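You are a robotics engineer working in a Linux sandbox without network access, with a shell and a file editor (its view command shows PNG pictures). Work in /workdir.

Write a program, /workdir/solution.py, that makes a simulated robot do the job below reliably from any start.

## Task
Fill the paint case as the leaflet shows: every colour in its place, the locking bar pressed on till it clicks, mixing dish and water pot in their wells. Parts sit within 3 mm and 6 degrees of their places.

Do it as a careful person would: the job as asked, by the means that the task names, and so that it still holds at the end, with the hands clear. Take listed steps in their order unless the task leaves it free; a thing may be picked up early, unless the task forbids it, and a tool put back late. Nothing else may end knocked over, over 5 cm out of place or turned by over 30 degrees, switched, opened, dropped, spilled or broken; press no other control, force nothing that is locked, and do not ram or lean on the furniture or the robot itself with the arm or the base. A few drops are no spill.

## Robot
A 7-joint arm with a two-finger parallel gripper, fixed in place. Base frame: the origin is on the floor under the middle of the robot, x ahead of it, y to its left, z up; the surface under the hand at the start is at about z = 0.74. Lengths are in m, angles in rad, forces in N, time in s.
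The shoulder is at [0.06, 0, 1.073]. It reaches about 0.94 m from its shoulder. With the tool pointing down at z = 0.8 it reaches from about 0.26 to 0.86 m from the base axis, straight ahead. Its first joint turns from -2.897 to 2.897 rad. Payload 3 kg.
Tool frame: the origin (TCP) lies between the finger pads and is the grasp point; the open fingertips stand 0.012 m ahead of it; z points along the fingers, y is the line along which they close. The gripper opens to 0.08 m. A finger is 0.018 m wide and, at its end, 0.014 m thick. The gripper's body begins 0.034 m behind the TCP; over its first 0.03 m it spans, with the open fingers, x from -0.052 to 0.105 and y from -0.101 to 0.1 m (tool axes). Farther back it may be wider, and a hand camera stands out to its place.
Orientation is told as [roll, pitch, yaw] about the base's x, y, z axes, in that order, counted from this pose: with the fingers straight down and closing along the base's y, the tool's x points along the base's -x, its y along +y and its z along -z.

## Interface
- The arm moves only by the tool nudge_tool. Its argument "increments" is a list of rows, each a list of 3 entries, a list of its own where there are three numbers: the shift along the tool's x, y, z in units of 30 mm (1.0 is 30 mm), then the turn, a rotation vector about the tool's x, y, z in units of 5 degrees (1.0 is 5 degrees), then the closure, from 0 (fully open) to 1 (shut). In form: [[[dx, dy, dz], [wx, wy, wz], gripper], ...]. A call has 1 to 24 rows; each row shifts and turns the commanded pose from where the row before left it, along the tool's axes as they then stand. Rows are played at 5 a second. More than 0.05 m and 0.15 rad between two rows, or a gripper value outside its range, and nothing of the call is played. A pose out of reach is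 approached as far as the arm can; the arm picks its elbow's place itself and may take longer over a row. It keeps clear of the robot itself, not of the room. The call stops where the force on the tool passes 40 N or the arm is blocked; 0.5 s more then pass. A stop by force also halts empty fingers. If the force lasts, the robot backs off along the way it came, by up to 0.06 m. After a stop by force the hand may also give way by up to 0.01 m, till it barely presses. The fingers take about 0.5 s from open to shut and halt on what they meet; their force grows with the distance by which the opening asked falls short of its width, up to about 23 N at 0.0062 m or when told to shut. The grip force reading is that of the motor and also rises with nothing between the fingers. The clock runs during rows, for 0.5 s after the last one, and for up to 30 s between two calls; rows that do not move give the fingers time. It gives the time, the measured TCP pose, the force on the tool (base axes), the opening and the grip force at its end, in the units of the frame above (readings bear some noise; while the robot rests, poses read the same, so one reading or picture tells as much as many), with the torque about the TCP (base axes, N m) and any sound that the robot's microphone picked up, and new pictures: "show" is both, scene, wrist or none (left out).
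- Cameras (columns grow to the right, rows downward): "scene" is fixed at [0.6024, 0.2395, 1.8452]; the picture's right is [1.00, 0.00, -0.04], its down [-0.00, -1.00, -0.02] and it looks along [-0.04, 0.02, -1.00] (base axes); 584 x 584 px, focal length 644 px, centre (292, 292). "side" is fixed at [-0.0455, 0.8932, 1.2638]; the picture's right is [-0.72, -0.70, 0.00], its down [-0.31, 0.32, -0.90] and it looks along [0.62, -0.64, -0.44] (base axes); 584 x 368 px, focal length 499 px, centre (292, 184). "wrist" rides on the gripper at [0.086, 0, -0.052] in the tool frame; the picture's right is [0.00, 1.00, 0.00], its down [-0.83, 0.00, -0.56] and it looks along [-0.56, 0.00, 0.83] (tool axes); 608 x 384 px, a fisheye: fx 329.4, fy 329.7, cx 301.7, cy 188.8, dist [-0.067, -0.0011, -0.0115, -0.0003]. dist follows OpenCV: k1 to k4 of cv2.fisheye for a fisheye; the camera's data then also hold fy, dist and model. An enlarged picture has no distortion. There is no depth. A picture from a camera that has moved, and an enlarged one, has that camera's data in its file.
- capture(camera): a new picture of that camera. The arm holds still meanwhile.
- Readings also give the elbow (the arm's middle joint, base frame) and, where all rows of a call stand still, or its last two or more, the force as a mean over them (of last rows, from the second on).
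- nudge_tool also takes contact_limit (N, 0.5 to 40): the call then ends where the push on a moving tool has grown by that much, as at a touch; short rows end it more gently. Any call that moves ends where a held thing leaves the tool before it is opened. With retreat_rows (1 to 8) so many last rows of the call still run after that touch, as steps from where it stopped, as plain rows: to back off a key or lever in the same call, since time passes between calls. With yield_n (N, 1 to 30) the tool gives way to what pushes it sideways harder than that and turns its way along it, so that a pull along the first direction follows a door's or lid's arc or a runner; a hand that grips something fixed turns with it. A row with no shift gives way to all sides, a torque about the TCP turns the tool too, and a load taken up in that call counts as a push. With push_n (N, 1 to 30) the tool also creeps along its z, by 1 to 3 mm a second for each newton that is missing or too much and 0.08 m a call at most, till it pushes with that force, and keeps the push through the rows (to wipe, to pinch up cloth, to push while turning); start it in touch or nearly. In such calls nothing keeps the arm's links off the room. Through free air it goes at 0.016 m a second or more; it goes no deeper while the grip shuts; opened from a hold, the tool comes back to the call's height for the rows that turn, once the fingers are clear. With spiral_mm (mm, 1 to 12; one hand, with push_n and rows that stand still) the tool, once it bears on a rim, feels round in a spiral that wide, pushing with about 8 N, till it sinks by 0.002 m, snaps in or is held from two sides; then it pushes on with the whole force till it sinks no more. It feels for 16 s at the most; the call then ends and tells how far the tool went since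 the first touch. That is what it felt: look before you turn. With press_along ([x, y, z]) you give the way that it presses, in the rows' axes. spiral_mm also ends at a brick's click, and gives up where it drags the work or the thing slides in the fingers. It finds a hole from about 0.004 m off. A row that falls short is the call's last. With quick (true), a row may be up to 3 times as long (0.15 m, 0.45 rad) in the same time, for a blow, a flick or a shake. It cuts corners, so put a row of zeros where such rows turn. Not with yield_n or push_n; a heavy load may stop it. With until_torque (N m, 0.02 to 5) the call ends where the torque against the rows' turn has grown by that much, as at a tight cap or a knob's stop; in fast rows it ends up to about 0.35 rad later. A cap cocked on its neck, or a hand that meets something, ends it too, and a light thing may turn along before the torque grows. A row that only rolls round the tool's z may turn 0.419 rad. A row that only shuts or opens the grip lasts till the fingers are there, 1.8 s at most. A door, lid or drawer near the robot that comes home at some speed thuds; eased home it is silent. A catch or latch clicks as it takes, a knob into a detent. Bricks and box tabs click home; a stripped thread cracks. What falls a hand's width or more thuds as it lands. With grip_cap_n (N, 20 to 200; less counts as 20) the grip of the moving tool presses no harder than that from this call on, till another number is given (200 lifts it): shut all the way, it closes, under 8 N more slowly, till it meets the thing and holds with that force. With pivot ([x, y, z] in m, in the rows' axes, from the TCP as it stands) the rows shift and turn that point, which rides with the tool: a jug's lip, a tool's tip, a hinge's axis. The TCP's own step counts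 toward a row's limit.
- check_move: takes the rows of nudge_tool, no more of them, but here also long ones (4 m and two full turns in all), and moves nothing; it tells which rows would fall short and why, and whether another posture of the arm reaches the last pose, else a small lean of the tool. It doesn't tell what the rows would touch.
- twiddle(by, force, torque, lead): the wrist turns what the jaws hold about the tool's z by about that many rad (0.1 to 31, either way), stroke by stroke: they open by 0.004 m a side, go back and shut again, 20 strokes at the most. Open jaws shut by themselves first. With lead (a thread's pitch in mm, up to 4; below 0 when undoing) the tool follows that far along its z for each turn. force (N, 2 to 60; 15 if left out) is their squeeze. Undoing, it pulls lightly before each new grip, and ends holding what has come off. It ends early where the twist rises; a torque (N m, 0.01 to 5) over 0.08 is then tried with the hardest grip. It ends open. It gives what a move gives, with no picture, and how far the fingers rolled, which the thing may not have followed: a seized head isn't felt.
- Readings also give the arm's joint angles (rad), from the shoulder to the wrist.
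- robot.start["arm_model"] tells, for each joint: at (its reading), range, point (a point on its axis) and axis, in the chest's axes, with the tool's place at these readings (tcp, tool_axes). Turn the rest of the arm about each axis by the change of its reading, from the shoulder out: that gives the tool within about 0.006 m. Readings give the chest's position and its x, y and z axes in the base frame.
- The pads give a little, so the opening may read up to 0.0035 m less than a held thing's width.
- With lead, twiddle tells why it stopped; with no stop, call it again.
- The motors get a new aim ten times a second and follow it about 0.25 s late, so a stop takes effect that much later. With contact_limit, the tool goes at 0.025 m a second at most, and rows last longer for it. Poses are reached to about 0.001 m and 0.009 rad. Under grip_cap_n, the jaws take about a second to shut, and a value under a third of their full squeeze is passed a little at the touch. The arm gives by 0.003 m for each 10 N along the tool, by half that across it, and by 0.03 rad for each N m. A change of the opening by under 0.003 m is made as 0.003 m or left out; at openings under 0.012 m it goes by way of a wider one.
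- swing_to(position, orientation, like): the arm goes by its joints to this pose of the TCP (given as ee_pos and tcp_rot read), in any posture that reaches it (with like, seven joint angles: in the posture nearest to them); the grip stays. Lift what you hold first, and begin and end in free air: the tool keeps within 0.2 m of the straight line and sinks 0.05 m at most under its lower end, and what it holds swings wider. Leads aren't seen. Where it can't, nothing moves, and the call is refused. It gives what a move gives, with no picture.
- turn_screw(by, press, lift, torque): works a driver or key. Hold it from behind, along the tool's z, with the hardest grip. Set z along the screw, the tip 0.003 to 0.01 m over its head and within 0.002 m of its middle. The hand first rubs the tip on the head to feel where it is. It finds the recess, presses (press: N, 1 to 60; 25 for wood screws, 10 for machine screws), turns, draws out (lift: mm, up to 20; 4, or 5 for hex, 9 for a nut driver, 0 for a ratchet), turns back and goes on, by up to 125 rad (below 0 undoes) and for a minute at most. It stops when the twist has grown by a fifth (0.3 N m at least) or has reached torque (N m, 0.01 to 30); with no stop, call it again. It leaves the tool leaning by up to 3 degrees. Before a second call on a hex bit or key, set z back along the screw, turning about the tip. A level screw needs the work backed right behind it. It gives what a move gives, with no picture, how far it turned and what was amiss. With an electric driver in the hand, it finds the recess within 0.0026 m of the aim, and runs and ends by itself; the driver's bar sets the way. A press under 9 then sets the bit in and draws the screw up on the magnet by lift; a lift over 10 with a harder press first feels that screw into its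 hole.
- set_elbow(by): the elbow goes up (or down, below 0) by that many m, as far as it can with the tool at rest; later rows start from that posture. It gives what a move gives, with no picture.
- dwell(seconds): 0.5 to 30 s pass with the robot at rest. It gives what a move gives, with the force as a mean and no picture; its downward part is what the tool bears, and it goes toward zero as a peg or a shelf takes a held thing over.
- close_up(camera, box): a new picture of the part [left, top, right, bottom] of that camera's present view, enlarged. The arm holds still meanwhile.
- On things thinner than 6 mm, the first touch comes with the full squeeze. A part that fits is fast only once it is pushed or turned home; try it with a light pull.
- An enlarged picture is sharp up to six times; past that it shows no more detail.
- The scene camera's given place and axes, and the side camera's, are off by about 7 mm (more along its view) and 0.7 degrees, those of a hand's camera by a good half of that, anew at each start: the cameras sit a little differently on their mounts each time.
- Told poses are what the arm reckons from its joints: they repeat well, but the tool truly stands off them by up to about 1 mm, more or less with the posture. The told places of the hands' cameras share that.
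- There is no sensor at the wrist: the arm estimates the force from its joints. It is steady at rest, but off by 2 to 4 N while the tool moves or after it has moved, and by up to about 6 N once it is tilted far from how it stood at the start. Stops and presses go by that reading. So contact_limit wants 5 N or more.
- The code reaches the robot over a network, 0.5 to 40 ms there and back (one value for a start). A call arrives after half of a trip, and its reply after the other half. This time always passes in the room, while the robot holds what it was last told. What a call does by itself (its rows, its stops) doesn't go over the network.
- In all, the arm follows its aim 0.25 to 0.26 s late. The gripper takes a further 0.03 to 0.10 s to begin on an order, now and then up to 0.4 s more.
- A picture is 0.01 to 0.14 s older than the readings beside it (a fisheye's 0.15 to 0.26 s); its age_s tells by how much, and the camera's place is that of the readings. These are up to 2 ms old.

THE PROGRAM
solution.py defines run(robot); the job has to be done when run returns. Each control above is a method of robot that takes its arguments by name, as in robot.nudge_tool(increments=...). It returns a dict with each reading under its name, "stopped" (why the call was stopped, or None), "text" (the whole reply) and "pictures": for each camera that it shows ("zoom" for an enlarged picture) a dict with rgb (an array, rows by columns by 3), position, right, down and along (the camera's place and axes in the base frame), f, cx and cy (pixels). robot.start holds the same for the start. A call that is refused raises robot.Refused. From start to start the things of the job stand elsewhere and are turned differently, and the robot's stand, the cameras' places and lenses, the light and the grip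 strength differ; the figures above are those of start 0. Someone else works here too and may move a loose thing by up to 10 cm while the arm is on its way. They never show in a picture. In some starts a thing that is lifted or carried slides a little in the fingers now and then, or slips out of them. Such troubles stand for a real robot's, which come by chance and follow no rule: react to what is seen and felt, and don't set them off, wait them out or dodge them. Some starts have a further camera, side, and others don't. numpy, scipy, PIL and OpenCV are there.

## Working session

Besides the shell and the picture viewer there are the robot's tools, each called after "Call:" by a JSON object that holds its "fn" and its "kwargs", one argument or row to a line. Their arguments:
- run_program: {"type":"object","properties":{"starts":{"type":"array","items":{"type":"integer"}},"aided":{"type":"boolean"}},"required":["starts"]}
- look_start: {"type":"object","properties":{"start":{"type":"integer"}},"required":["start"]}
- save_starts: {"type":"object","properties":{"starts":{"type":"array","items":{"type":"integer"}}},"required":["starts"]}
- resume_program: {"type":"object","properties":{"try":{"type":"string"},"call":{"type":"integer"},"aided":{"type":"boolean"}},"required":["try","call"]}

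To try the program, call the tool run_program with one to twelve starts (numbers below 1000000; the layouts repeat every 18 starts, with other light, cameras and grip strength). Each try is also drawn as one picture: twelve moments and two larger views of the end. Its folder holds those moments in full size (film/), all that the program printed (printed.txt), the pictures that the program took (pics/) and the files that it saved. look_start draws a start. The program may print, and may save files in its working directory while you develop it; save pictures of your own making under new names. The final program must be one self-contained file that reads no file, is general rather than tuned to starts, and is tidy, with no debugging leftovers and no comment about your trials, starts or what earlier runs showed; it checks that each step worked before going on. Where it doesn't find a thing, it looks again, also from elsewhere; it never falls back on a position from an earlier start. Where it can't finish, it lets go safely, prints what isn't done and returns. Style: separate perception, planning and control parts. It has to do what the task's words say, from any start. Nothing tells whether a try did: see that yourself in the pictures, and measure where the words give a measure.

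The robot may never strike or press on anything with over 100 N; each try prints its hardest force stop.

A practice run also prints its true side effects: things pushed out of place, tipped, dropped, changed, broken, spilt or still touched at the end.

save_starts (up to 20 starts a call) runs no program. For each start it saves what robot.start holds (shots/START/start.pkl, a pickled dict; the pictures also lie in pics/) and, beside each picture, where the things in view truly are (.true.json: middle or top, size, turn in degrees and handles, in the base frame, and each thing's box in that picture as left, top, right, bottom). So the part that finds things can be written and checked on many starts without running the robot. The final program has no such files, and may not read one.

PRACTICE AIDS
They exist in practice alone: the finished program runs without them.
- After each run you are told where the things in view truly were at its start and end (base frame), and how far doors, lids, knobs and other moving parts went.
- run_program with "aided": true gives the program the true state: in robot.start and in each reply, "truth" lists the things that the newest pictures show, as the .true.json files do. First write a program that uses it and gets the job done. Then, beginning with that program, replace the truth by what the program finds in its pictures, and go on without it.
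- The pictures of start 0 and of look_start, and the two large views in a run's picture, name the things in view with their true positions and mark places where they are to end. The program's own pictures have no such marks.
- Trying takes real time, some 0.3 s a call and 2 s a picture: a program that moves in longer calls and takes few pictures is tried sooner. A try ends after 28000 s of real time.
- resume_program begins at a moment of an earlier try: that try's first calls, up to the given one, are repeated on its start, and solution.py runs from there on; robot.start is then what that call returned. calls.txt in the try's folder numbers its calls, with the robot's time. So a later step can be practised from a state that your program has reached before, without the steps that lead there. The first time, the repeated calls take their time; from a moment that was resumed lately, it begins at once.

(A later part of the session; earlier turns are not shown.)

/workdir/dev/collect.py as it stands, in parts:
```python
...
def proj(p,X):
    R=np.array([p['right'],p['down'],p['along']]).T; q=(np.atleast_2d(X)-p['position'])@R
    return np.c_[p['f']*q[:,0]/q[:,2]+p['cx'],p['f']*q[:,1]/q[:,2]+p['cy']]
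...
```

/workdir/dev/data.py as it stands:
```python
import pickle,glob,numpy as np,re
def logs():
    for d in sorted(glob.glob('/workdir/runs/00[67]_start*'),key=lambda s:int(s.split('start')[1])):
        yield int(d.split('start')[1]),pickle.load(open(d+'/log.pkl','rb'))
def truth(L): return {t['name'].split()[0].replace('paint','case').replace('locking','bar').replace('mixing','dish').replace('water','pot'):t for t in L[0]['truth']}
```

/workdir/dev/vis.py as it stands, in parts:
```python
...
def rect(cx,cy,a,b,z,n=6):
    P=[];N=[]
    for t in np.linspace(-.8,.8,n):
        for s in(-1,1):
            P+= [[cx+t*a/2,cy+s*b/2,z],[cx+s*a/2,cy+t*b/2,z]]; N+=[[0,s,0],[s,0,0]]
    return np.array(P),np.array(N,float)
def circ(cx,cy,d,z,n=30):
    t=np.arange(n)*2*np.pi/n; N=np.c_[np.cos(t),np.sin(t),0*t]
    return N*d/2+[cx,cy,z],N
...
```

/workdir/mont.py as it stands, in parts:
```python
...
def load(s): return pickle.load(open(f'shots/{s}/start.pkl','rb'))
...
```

```bash
cd /workdir; cat dev/m1.py; cat dev/sheet.py; ls; ls runs; ls shots/0 shots/0/pics
```

```text
import sys; sys.path.insert(0,'dev')
from vis import *
L=pickle.load(open('runs/003_start0/log.pkl','rb'))
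V=[l for l in L if l['cam']=='wrist' and (l['box'] is not None)==(sys.argv[1]=='z')]
names='x y z yaw ex ey ez rx ry rz wa wb pitch u0 v1 v2 da db du dv pd pu pv L W pixx pixy f'.split()
x0=np.array([.62,.27,.752,-np.pi/2,0,0,0,0,0,0,.035,.027,.04,0,-.061,-.011,.131,.051,-.0466,.0527,.0464,.088,.053,.28,.18,0,0,0])
def model(x):
    d=dict(zip(names,x)); parts=[]
    for v in(d['v1'],d['v2']):
        for i in range(6): parts.append(rect(d['u0']+(i-2.5)*d['pitch'],v,d['wa'],d['wb'],0))
    parts+=[rect(d['du'],d['dv'],d['da'],d['db'],0,14),circ(d['pu'],d['pv'],d['pd'],0)]
    P,N=rect(0,0,d['L'],d['W'],0,30); parts.append((P,-N))
    P=np.vstack([p[0] for p in parts]);N=np.vstack([p[1] for p in parts])
    R=Rot.from_euler('z',x[3]).as_matrix()
    return P@R.T+x[:3],N@R.T
def pj(p,X,x,e=0):
    c=np.array([p['cx'],p['cy']])
    return (proj(p,X,x[4:10]+e)-c)*(1+x[27])+c+x[25:27]
x=x0.copy()
for it,rng in enumerate([14,10,6,4,3,2.5,2.5]):
    P,N=model(x); obs=[]
    for l in V:
        p=l['pic']; g=cv2.cvtColor(p['rgb'],cv2.COLOR_RGB2GRAY).astype(np.float32)
        uv=pj(p,P,x); T=np.cross(N,[0,0,1]); t=pj(p,P+T*1e-4,x)-uv; t/=np.linalg.norm(t,axis=1)[:,None]
        n=np.c_[-t[:,1],t[:,0]]; n*=np.sign(((pj(p,P+N*1e-4,x)-uv)*n).sum(1))[:,None]
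        o,s=search(g,uv,n,rng)
        ok=(uv[:,0]>15)&(uv[:,0]<g.shape[1]-15)&(uv[:,1]>15)&(uv[:,1]<g.shape[0]*.75)&(s>4)&(abs(o)<rng-.3)&((P-p['position'])@p['along']>.02)
        obs.append((p,ok,(uv+o[:,None]*n)[ok],n[ok]))
    free=np.arange(10) if it<2 else np.arange(27 if len(sys.argv)<3 else 28)
    def res(y):
        xx=x.copy(); xx[free]=y; P,_=model(xx)
        return np.concatenate([((pj(p,P[ok],xx)-q)*n).sum(1) for p,ok,q,n in obs])
    s=least_squares(res,x[free],loss='cauchy',f_scale=rng/6,x_scale=1e-3); x[free]=s.x
    print(rng,len(s.fun),np.median(abs(s.fun)))
print({k:round(v*1e3,2) for k,v in zip(names,x)})
P,_=model(x)
for p,ok,q,n in obs:
    f=lambda e:((pj(p,P[ok],x,e)-q)*n).sum(1)
    s=least_squares(f,np.zeros(6),loss='cauchy',f_scale=.4,x_scale=1e-3)
    print(ok.sum(),np.median(abs(f(np.zeros(6)))).round(3),np.median(abs(s.fun)).round(3),(s.x*1e3).round(2))
import cv2,glob,sys,numpy as np
def sheet(files,out,cols=3,w=584,h=None):
    ims=[]
    for f in files:
        im=cv2.imread(f); s=w/im.shape[1]; im=cv2.resize(im,None,fx=s,fy=s,interpolation=cv2.INTER_AREA if s<1 else cv2.INTER_CUBIC)
        cv2.putText(im,f.split('/')[-1][:-4],(4,18),0,0.55,(0,0,255),2); ims.append(im)
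    rows=[]
    for i in range(0,len(ims),cols):
        r=ims[i:i+cols]; H=max(x.shape[0] for x in r)
        r=[np.pad(x,((0,H-x.shape[0]),(0,0),(0,0))) for x in r]
        r=np.hstack(r); rows.append(np.pad(r,((0,0),(0,cols*ims[0].shape[1]-r.shape[1]),(0,0))))
    cv2.imwrite(out,np.vstack(rows))
if __name__=='__main__':
    sheet(sys.argv[4:],sys.argv[1],int(sys.argv[2]),int(sys.argv[3]))
dev
mont.py
pics
runs
shots
solution.py
start0
v
002_start9
003_start0
004_start0
005_start16
006_start0
006_start10
006_start3
006_start6
006_start7
006_start8
007_start19
007_start20
007_start22
007_start23
007_start27
007_start29
007_start30
007_start31
007_start32
007_start33
007_start34
007_start35
shots/0:
pics
start.pkl

shots/0/pics:
000_scene.json
000_scene.png
000_scene.true.json
000_side.json
000_side.png
000_side.true.json
000_wrist.json
000_wrist.png
000_wrist.true.json
```

```bash
cd /workdir; cat > /tmp/a.py <<'E'
import sys; sys.path.insert(0,'dev')
from data import *; import cv2
D=dict(logs())
L=D[0]
print([ (l['tag'],l['box']) for l in L][:5])
for t in L[0]['truth']: print(t)
ims=[]
for s in (0,29):
    L=D[s]
    ims.append(np.hstack([l['pic']['rgb'] for l in L if l['tag']=='survey']))
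cv2.imwrite('v/a.png',np.vstack(ims)[...,::-1])
print({k:v for k,v in L[1]['pic'].items() if k!='rgb'})
E
python /tmp/a.py
```

```text
[('full', None), ('survey', array([226.8458809 ,  24.50380823, 439.67997824, 202.67466754])), ('survey', array([226.55891555, 195.50168681, 440.33862139, 374.00112349])), ('survey', array([226.2694112 , 367.20546259, 441.00316588, 548.12324832])), ('calib', [124, 9, 484, 369])]
{'name': 'paint case', 'centre': [0.62, 0.27, 0.755], 'size': [0.28, 0.18, 0.029], 'yaw': -90.0, 'tilt': 0, 'foot_top_z': [0.74, 0.769]}
{'name': 'white paint pan', 'centre': [0.622, 0.067, 0.754], 'size': [0.034, 0.026, 0.016], 'yaw': -164.0, 'tilt': 0, 'foot_top_z': [0.746, 0.762]}
{'name': 'yellow paint pan', 'centre': [0.482, 0.539, 0.753], 'size': [0.034, 0.026, 0.016], 'yaw': 12.0, 'tilt': 20, 'foot_top_z': [0.739, 0.768]}
{'name': 'orange paint pan', 'centre': [0.505, -0.026, 0.754], 'size': [0.034, 0.026, 0.016], 'yaw': 146.0, 'tilt': 0, 'foot_top_z': [0.746, 0.762]}
{'name': 'red paint pan', 'centre': [0.564, 0.531, 0.754], 'size': [0.034, 0.026, 0.016], 'yaw': -137.0, 'tilt': 0, 'foot_top_z': [0.746, 0.762]}
{'name': 'pink paint pan', 'centre': [0.571, 0.585, 0.754], 'size': [0.034, 0.026, 0.016], 'yaw': 161.0, 'tilt': 0, 'foot_top_z': [0.746, 0.762]}
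{'name': 'purple paint pan', 'centre': [0.525, -0.08, 0.754], 'size': [0.034, 0.026, 0.016], 'yaw': -96.0, 'tilt': 0, 'foot_top_z': [0.746, 0.762]}
{'name': 'blue paint pan', 'centre': [0.535, 0.075, 0.754], 'size': [0.034, 0.026, 0.016], 'yaw': 27.0, 'tilt': 0, 'foot_top_z': [0.746, 0.762]}
{'name': 'teal paint pan', 'centre': [0.615, -0.11, 0.754], 'size': [0.034, 0.026, 0.016], 'yaw': -100.0, 'tilt': 0, 'foot_top_z': [0.746, 0.762]}
{'name': 'green paint pan', 'centre': [0.665, 0.48, 0.754], 'size': [0.034, 0.026, 0.016], 'yaw': -82.0, 'tilt': 0, 'foot_top_z': [0.746, 0.762]}
{'name': 'brown paint pan', 'centre': [0.57, -0.028, 0.754], 'size': [0.034, 0.026, 0.016], 'yaw': 152.0, 'tilt': 0, 'foot_top_z': [0.746, 0.762]}
{'name': 'grey paint pan', 'centre': [0.64, 0.559, 0.754], 'size': [0.034, 0.026, 0.016], 'yaw': -93.0, 'tilt': 0, 'foot_top_z': [0.746, 0.762]}
{'name': 'black paint pan', 'centre': [0.577, 0.476, 0.754], 'size': [0.034, 0.026, 0.016], 'yaw': 13.0, 'tilt': 0, 'foot_top_z': [0.746, 0.762]}
{'name': 'mixing dish', 'centre': [0.695, -0.01, 0.754], 'size': [0.13, 0.05, 0.017], 'yaw': -87.0, 'tilt': 0, 'foot_top_z': [0.746, 0.763]}
{'name': 'water pot', 'centre': [0.74, 0.51, 0.771], 'size': [0.05, 0.05, 0.05], 'yaw': -90.0, 'tilt': 0, 'foot_top_z': [0.746, 0.796]}
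{'name': 'locking bar', 'centre': [0.63, 0.635, 0.757], 'size': [0.274, 0.032, 0.022], 'yaw': 0.0, 'tilt': 0, 'foot_top_z': [0.746, 0.768]}
{'position': array([0.1794, 0.3638, 1.7853]), 'right': array([-0.2902, -0.957 ,  0.    ]), 'down': array([-0.8921,  0.2706, -0.3618]), 'along': array([ 0.3463, -0.105 , -0.9322]), 'f': 1584.6, 'cx': 671.5, 'cy': 258.7, 'age_s': 0.095}
```

View /workdir/v/a.png

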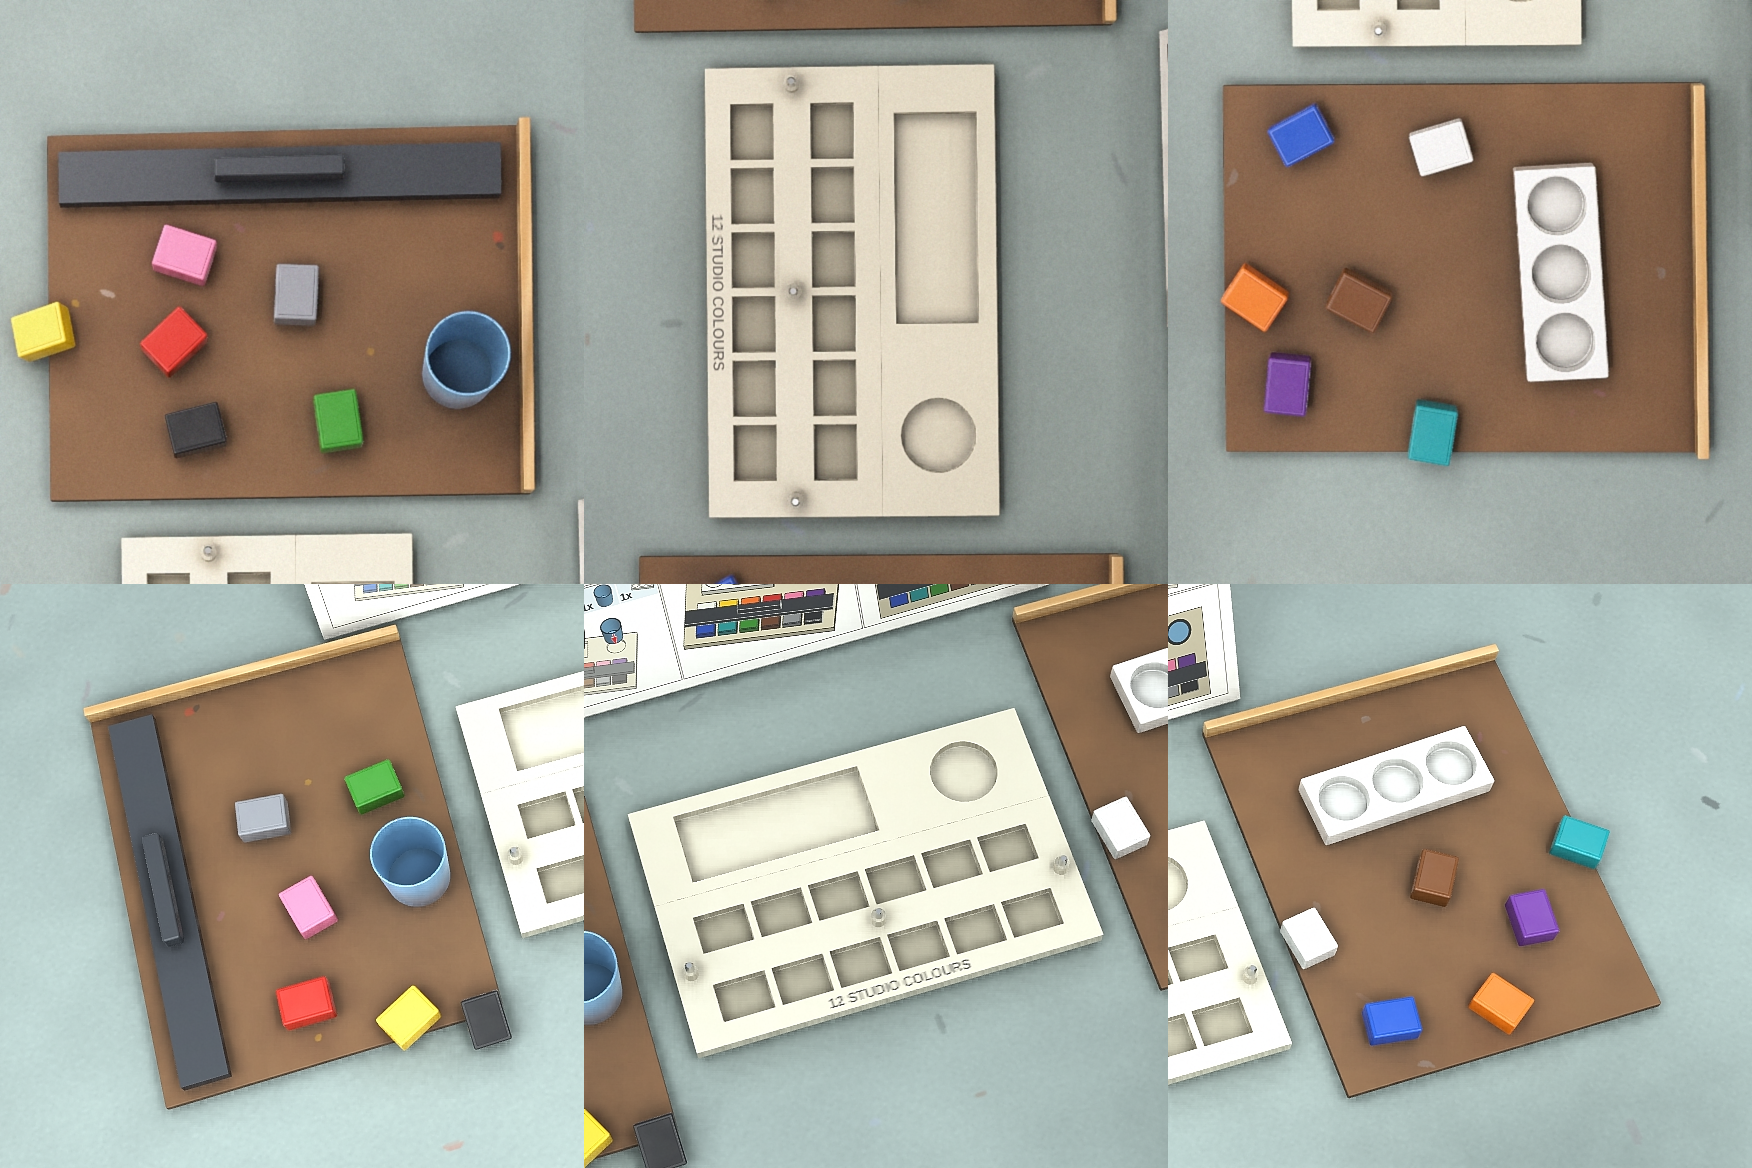

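```bash
cd /workdir; cat > /tmp/a.py <<'E'
import sys; sys.path.insert(0,'dev')
from data import *; import cv2
D=dict(logs())
L=D[29]
ims=[cv2.resize(l['pic']['rgb'],(400,400),interpolation=cv2.INTER_AREA) for l in L if l['cam']=='wrist']
print([l['tag'] for l in L if l['cam']=='wrist'])
ims+= [ims[0]*0]*((-len(ims))%4)
cv2.imwrite('v/a.png',np.vstack([np.hstack(ims[i:i+4]) for i in range(0,len(ims),4)])[...,::-1])
for r in ('004_start0','005_start16'):
    L=pickle.load(open('runs/%s/log.pkl'%r,'rb')); print([(i,l.get('tag'),l['cam'],l['box']) for i,l in enumerate(L)])
E
python /tmp/a.py
```

```text
['calib', 'calib', 'calib', 'calib', 'calib', 'look black', 'look brown', 'look grey', 'look white', 'look locking', 'look mixing', 'look water', 'look red', 'look yellow']
[(0, None, 'wrist', None), (1, None, 'wrist', [200, 30, 400, 230]), (2, None, 'wrist', None), (3, None, 'wrist', [200, 110, 400, 310]), (4, None, 'wrist', None), (5, None, 'wrist', None), (6, None, 'wrist', None), (7, None, 'wrist', [222, 224, 382, 384]), (8, None, 'wrist', None), (9, None, 'wrist', None), (10, None, 'wrist', [150, 84, 450, 384]), (11, None, 'wrist', [222, 224, 382, 384]), (12, None, 'wrist', None), (13, None, 'wrist', None), (14, None, 'wrist', None), (15, None, 'wrist', None), (16, None, 'wrist', None), (17, None, 'wrist', None), (18, None, 'wrist', None), (19, None, 'wrist', None), (20, None, 'wrist', None), (21, None, 'wrist', None), (22, None, 'wrist', [222, 224, 382, 384]), (23, None, 'wrist', None), (24, None, 'wrist', None), (25, None, 'wrist', [200, 110, 400, 310]), (26, None, 'wrist', None), (27, None, 'wrist', [154, 0, 454, 300]), (28, None, 'wrist', None), (29, None, 'wrist', [154, 0, 454, 300]), (30, None, 'wrist', None), (31, None, 'wrist', [154, 0, 454, 300]), (32, None, 'wrist',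 None), (33, None, 'wrist', [154, 0, 454, 300]), (34, None, 'wrist', None), (35, None, 'wrist', [154, 0, 454, 300])]
[(0, None, 'wrist', [222, 224, 382, 384]), (1, None, 'wrist', None), (2, None, 'wrist', None), (3, None, 'wrist', [154, 0, 454, 300]), (4, None, 'wrist', None), (5, None, 'wrist', [104, 0, 504, 384]), (6, None, 'side', None), (7, None, 'wrist', None), (8, None, 'wrist', [104, 0, 504, 384]), (9, None, 'wrist', [202, 0, 402, 200]), (10, None, 'side', None), (11, None, 'wrist', None), (12, None, 'wrist', [104, 0, 504, 384]), (13, None, 'wrist', [104, 0, 504, 384])]
```

View /workdir/v/a.png

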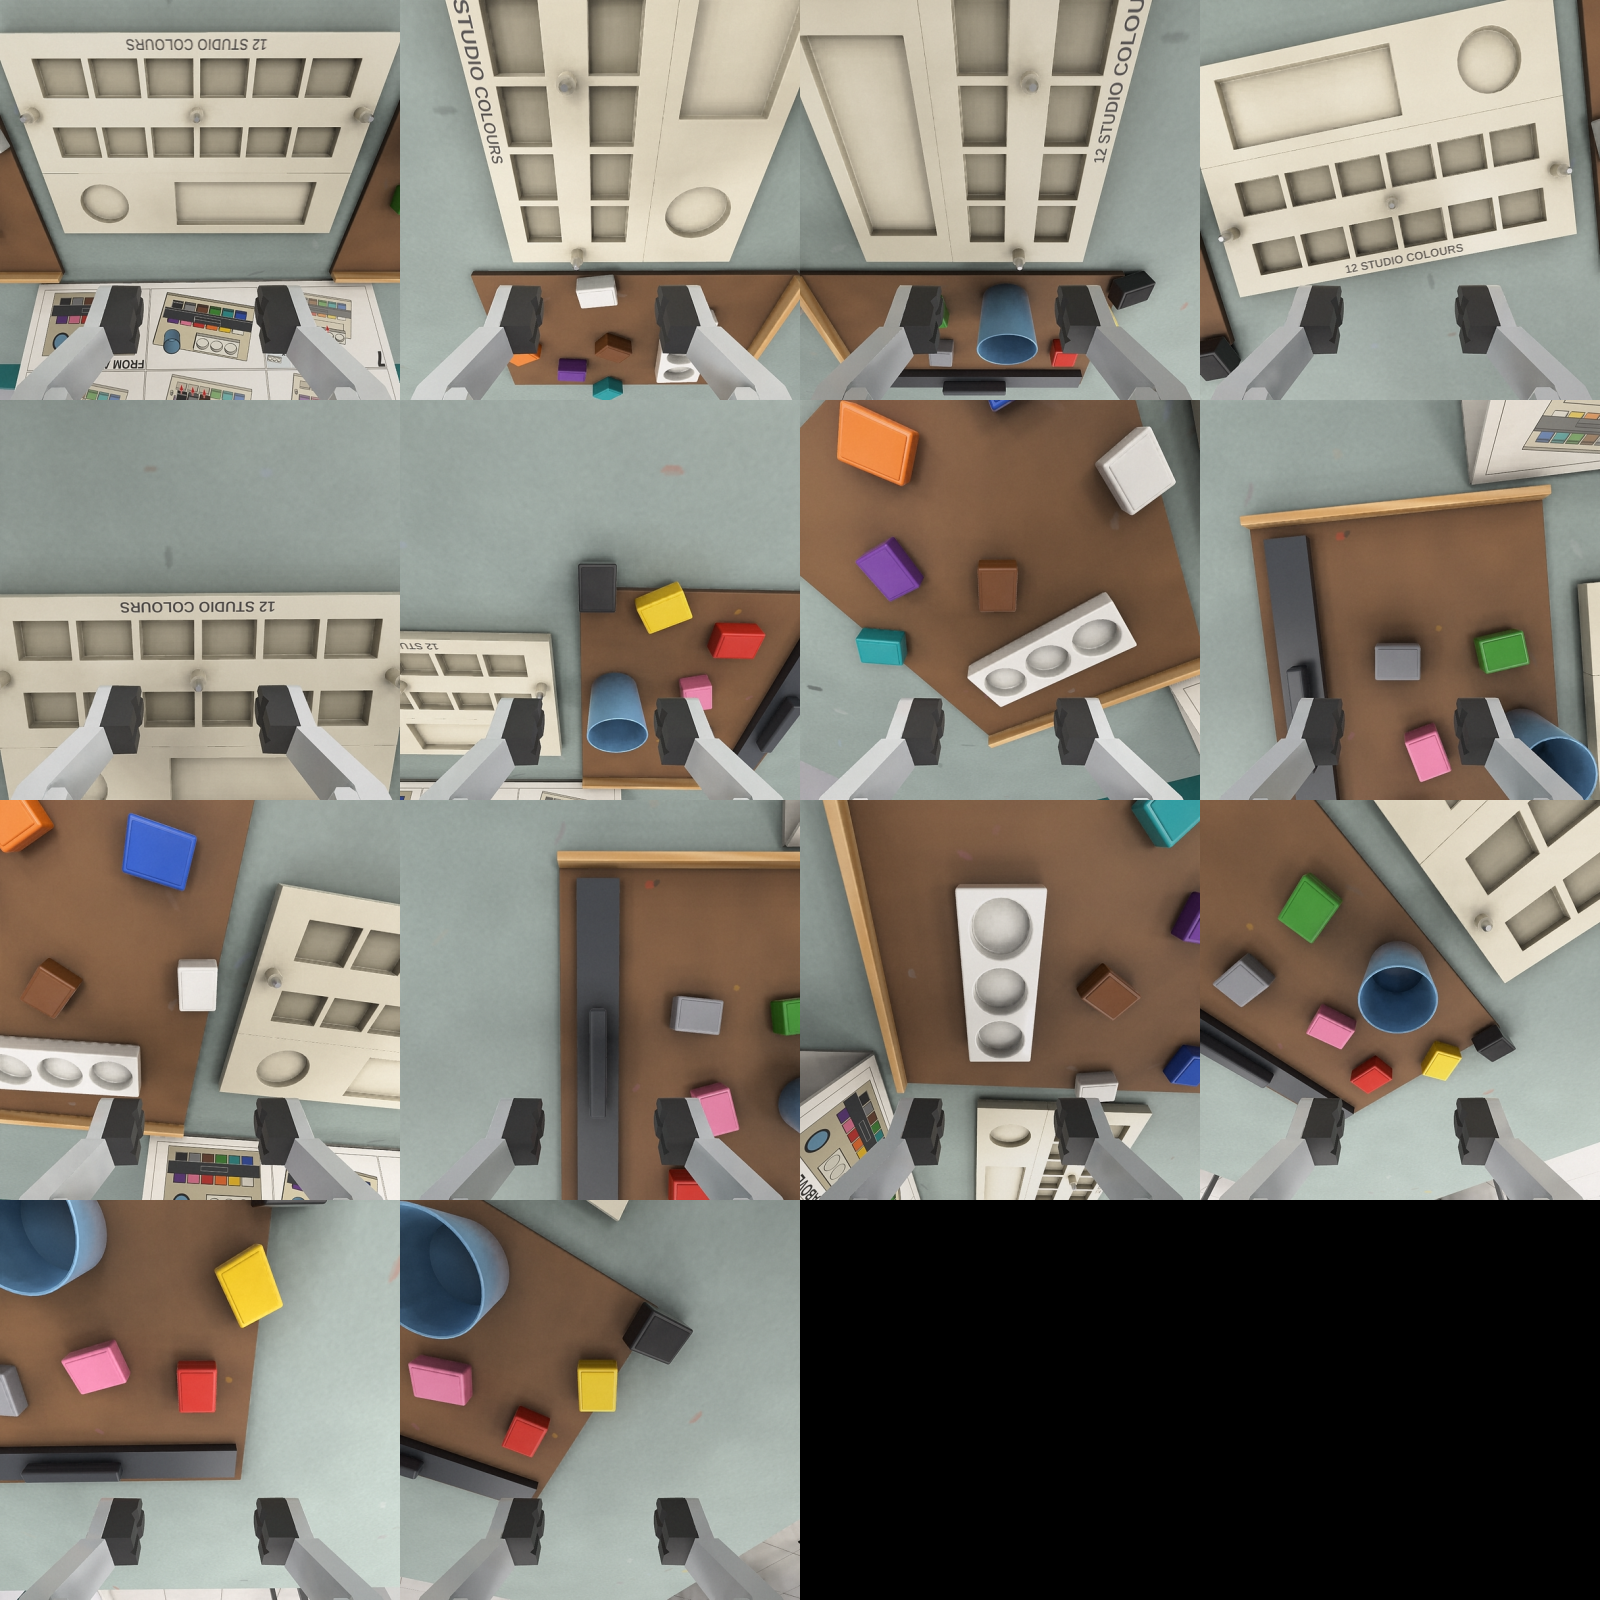

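```bash
cd /workdir; cat > /tmp/a.py <<'E'
import sys; sys.path.insert(0,'dev')
from data import *; from vis import *
np.set_printoptions(precision=2,suppress=True,linewidth=200)
import collections
C=collections.defaultdict(list); cal={}
def case_model(T):
    parts=[rect((i-2.5)*.04,v,.0351,.0271,0) for v in(-.011,-.061) for i in range(6)]+[rect(-.045,.053,.1316,.0516,0,14),circ(.09,.053,.0464,0)]
    P,N=rect(0,0,.28,.18,0,30); parts.append((P,-N))
    P=np.vstack([p[0] for p in parts]);N=np.vstack([p[1] for p in parts]); R=Rot.from_euler('z',T['yaw'],degrees=True).as_matrix()
    return P@R.T+[*T['centre'][:2],.753],N@R.T,R
rows=[]
for s,L in logs():
    T=truth(L); P,N,R=case_model(T['case']); p=L[2]['pic']; g=cv2.GaussianBlur(cv2.cvtColor(p['rgb'],cv2.COLOR_RGB2GRAY).astype(np.float32),(0,0),1.2)
    a=proj(p,P+N*.0015); b=proj(p,P-N*.0015); best=(-1e9,)
    for dx in range(-60,61,2):
        for dy in range(-60,61,2):
            f=lambda q:g[np.clip(q[:,1]+dy,0,583).astype(int),np.clip(q[:,0]+dx,0,583).astype(int)]
            best=max(best,(np.clip(f(a)-f(b),-30,30).mean(),dx,dy))
    e=np.array([0,0,0,best[2]/p['f'],-best[1]/p['f'],0]); p=L[0]['pic']; im=p['rgb'].astype(float)
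    def col(X,r=1):
        q=(proj(p,np.atleast_2d(X),e)-.5).round().astype(int); q=np.clip(q,2,581)
        return np.median(np.vstack([im[y-r:y+r+1,x-r:x+r+1].reshape(-1,3) for x,y in q]),0)
    c=np.array([*T['case']['centre'][:2],.753]); W=lambda u,v,z=0:c+R@[u,v,z]
    d={n:col([*t['centre'][:2],t['centre'][2]+.008],2) for n,t in T.items() if t['size'][0]==.034}
    t=T['bar']; y=np.radians(t['yaw']); d['bar']=col([np.array(t['centre'])+k*np.array([np.cos(y),np.sin(y),0]) for k in(-.11,-.08,.08,.11)])
    d['dish']=col(np.array(T['dish']['centre']),8); d['pot']=col(np.array(T['pot']['centre'])+[0,0,.01],9)
    d['table']=col([W(u,v,-.013) for u in np.linspace(-.13,.13,9) for v in(-.11,-.13,.11,.13)])
    d['case']=col([W(u,.012) for u in np.linspace(-.1,.1,9)]); d['well']=col([W((i-2.5)*.04,-.011,-.007) for i in range(6)])
    d['tray']=col([W(u,v,-.007) for u in(-.3,-.25,.25,.3) for v in np.linspace(-.1,.12,8)])
    for k,v in d.items(): C[k].append(v)
    sh=np.array([.06,0]); print(s,'table',d['table'],'case',d['case'],'far wells %.3f %.3f %.3f'%tuple(np.linalg.norm(W(u,v)[:2]-sh) for u,v in((.09,.053),(-.045,.053),(-.1,-.011))),'front %.3f'%np.linalg.norm(W(0,-.17)[:2]))
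tb=np.array(C['table'])
for k,v in C.items():
    v=np.array(v)/tb*[150,165,162]; l=np.log(np.array(v)+12); Lm=l.mean(1); ch=l-Lm[:,None]
    print('%-7s'%k,np.median(v,0).round(),'sdL %.2f'%Lm.std(),'rangeL',(np.r_[Lm.min(),Lm.max()]-np.median(Lm)),'sd chroma',ch.std(0),'max',np.linalg.norm(ch-np.median(ch,0),axis=1).max().round(2))
E
python /tmp/a.py
```

```text
0 table [138. 147. 142.] case [214. 205. 185.] far wells 0.639 0.689 0.662 front 0.525
3 table [146. 153. 144.] case [227. 212. 186.] far wells 0.697 0.715 0.669 front 0.546
6 table [174. 184. 169.] case [255. 252. 220.] far wells 0.752 0.732 0.667 front 0.565
7 table [131. 147. 141.] case [207. 206. 185.] far wells 0.616 0.657 0.624 front 0.490
8 table [155. 167. 155.] case [242. 234. 204.] far wells 0.731 0.748 0.700 front 0.555
10 table [145. 163. 161.] case [226. 226. 208.] far wells 0.745 0.715 0.646 front 0.556
19 table [140. 155. 152.] case [219. 216. 197.] far wells 0.714 0.732 0.685 front 0.563
20 table [139. 150. 145.] case [216. 211. 189.] far wells 0.657 0.689 0.651 front 0.521
22 table [169. 191. 196.] case [255. 255. 255.] far wells 0.668 0.697 0.657 front 0.528
23 table [134. 150. 145.] case [210. 210. 190.] far wells 0.718 0.722 0.668 front 0.538
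27 table [132. 148. 148.] case [207. 207. 192.] far wells 0.743 0.724 0.659 front 0.557
29 table [158. 177. 173.] case [246. 247. 227.] far wells 0.627 0.668 0.635 front 0.501
30 table [149. 159. 150.] case [227. 220. 196.] far wells 0.734 0.733 0.676 front 0.551
31 table [146. 153. 144.] case [226. 215. 189.] far wells 0.627 0.668 0.635 front 0.501
32 table [156. 173. 172.] case [240. 238. 224.] far wells 0.660 0.676 0.630 front 0.507
33 table [141. 149. 139.] case [218. 208. 182.] far wells 0.640 0.659 0.614 front 0.490
34 table [132. 142. 138.] case [210. 201. 180.] far wells 0.618 0.650 0.612 front 0.481
35 table [143. 152. 141.] case [223. 212. 184.] far wells 0.646 0.673 0.632 front 0.505
white   [243. 246. 245.] sdL 0.03 rangeL [-0.11  0.02] sd chroma [0.02 0.   0.02] max 0.07
yellow  [249. 219.  59.] sdL 0.05 rangeL [-0.04  0.12] sd chroma [0.07 0.03 0.1 ] max 0.26
orange  [242. 133.  56.] sdL 0.03 rangeL [-0.09  0.03] sd chroma [0.04 0.01 0.04] max 0.2
red     [217.  69.  62.] sdL 0.02 rangeL [-0.03  0.04] sd chroma [0.01 0.01 0.01] max 0.03
pink    [244. 146. 187.] sdL 0.02 rangeL [-0.04  0.03] sd chroma [0.02 0.01 0.01] max 0.08
purple  [118.  75. 165.] sdL 0.03 rangeL [-0.06  0.06] sd chroma [0.   0.01 0.01] max 0.02
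blue    [ 59.  98. 203.] sdL 0.03 rangeL [-0.05  0.07] sd chroma [0.01 0.   0.01] max 0.02
teal    [ 53. 162. 171.] sdL 0.03 rangeL [-0.06  0.04] sd chroma [0.01 0.01 0.01] max 0.03
green   [ 78. 159.  68.] sdL 0.02 rangeL [-0.05  0.02] sd chroma [0.01 0.01 0.01] max 0.02
brown   [126.  86.  62.] sdL 0.03 rangeL [-0.05  0.05] sd chroma [0.01 0.   0.01] max 0.02
grey    [153. 158. 166.] sdL 0.02 rangeL [-0.03  0.05] sd chroma [0. 0. 0.] max 0.01
black   [63. 64. 66.] sdL 0.03 rangeL [-0.04  0.07] sd chroma [0.01 0.01 0.01] max 0.02
bar     [73. 77. 83.] sdL 0.05 rangeL [-0.08  0.11] sd chroma [0.01 0.   0.01] max 0.02
dish    [186. 188. 185.] sdL 0.04 rangeL [-0.07  0.05] sd chroma [0. 0. 0.] max 0.01
pot     [46. 70. 94.] sdL 0.06 rangeL [-0.09  0.09] sd chroma [0.01 0.01 0.01] max 0.04
table   [150. 165. 162.] sdL 0.00 rangeL [0. 0.] sd chroma [0. 0. 0.] max 0.0
case    [233. 230. 211.] sdL 0.01 rangeL [-0.03  0.01] sd chroma [0.01 0.01 0.01] max 0.04
well    [163. 159. 140.] sdL 0.01 rangeL [-0.02  0.02] sd chroma [0.   0.   0.01] max 0.02
tray    [120.  91.  69.] sdL 0.02 rangeL [-0.04  0.04] sd chroma [0.01 0.01 0.01] max 0.03
```

```bash
cd /workdir; cat > /tmp/b.py <<'E'
import pickle,cv2,numpy as np
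L=pickle.load(open('runs/004_start0/log.pkl','rb')); M=pickle.load(open('runs/005_start16/log.pkl','rb'))
print(L[7].keys())
ims=[cv2.resize(l['pic']['rgb'],(500,500),interpolation=cv2.INTER_AREA) for l in (L[7],L[11],M[0],M[3],M[5],M[8])]
cv2.imwrite('v/a.png',np.vstack([np.hstack(ims[:3]),np.hstack(ims[3:])])[...,::-1])
E
python /tmp/b.py
```

```text
dict_keys(['cam', 'box', 'pic', 'p', 'R', 'truth'])
```

View /workdir/v/a.png

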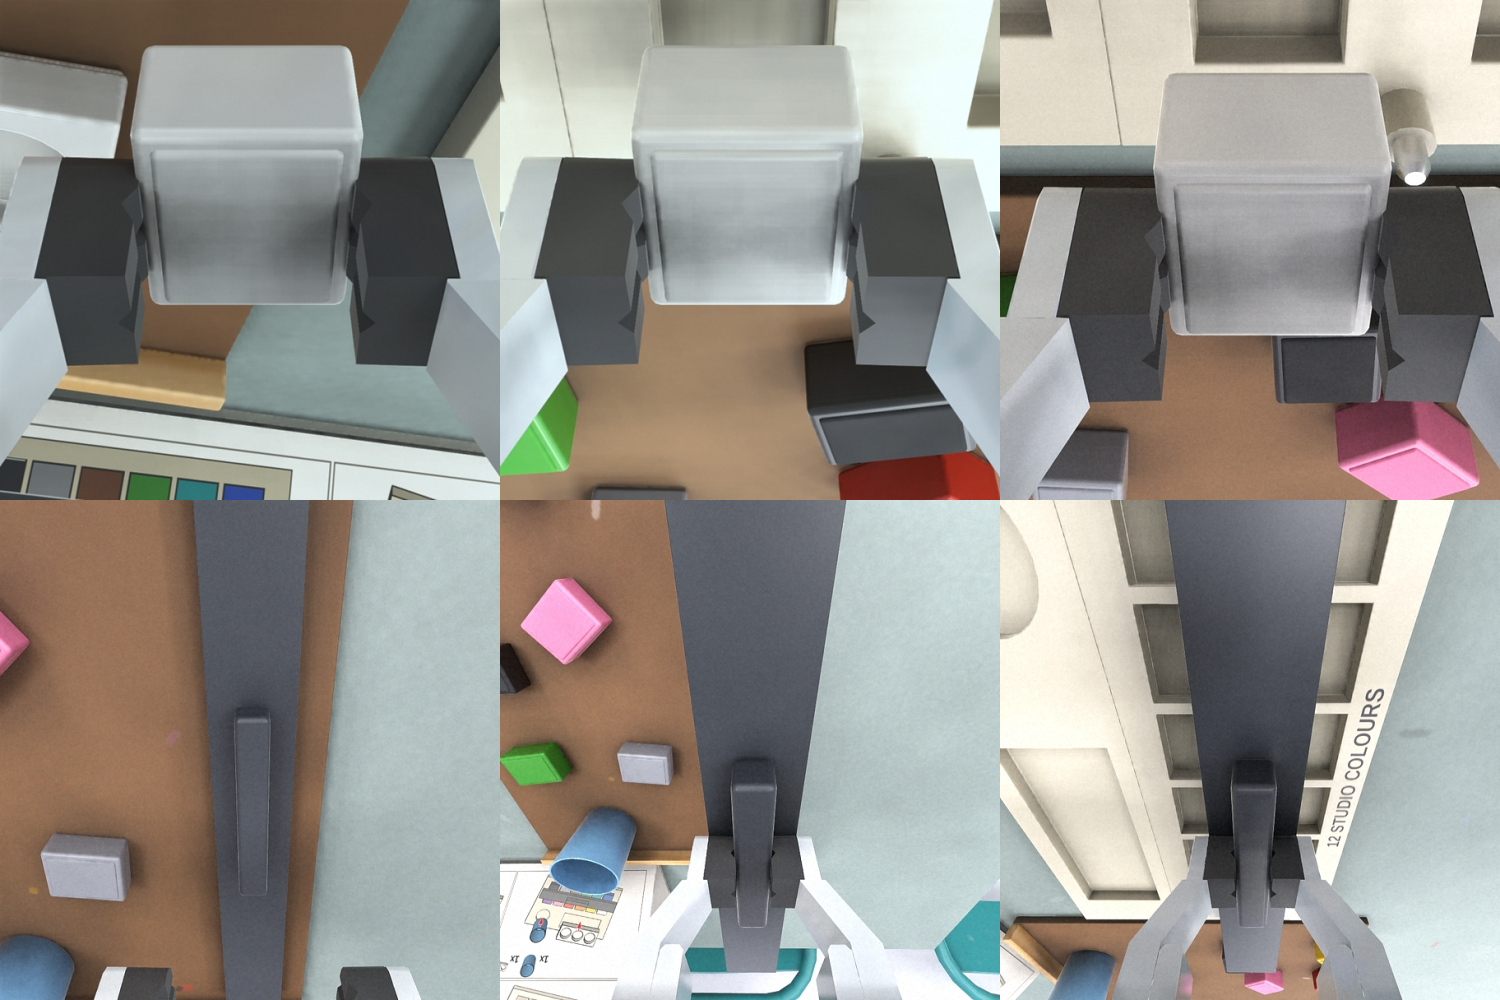

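```bash
cd /workdir; ls dev
cat > /tmp/a.py <<'E'
import sys; sys.path.insert(0,'dev')
from data import *; import cv2
ims=[]
for s,L in logs():
    im=[l for l in L if l['tag']=='calib'][0]['pic']['rgb'][420:608,100:508][::-1,::-1].copy()
    cv2.putText(im,str(s),(4,180),0,.8,(255,0,0),2); ims.append(im)
ims+= [ims[0]*0]*((-len(ims))%4)
cv2.imwrite('v/a.png',np.vstack([np.hstack(ims[i:i+4]) for i in range(0,len(ims),4)])[...,::-1])
E
python /tmp/a.py
```

```text
base.py
collect.py
data.py
e1.py
e2.py
e3.py
m1.py
sheet.py
t.py
vis.py
```

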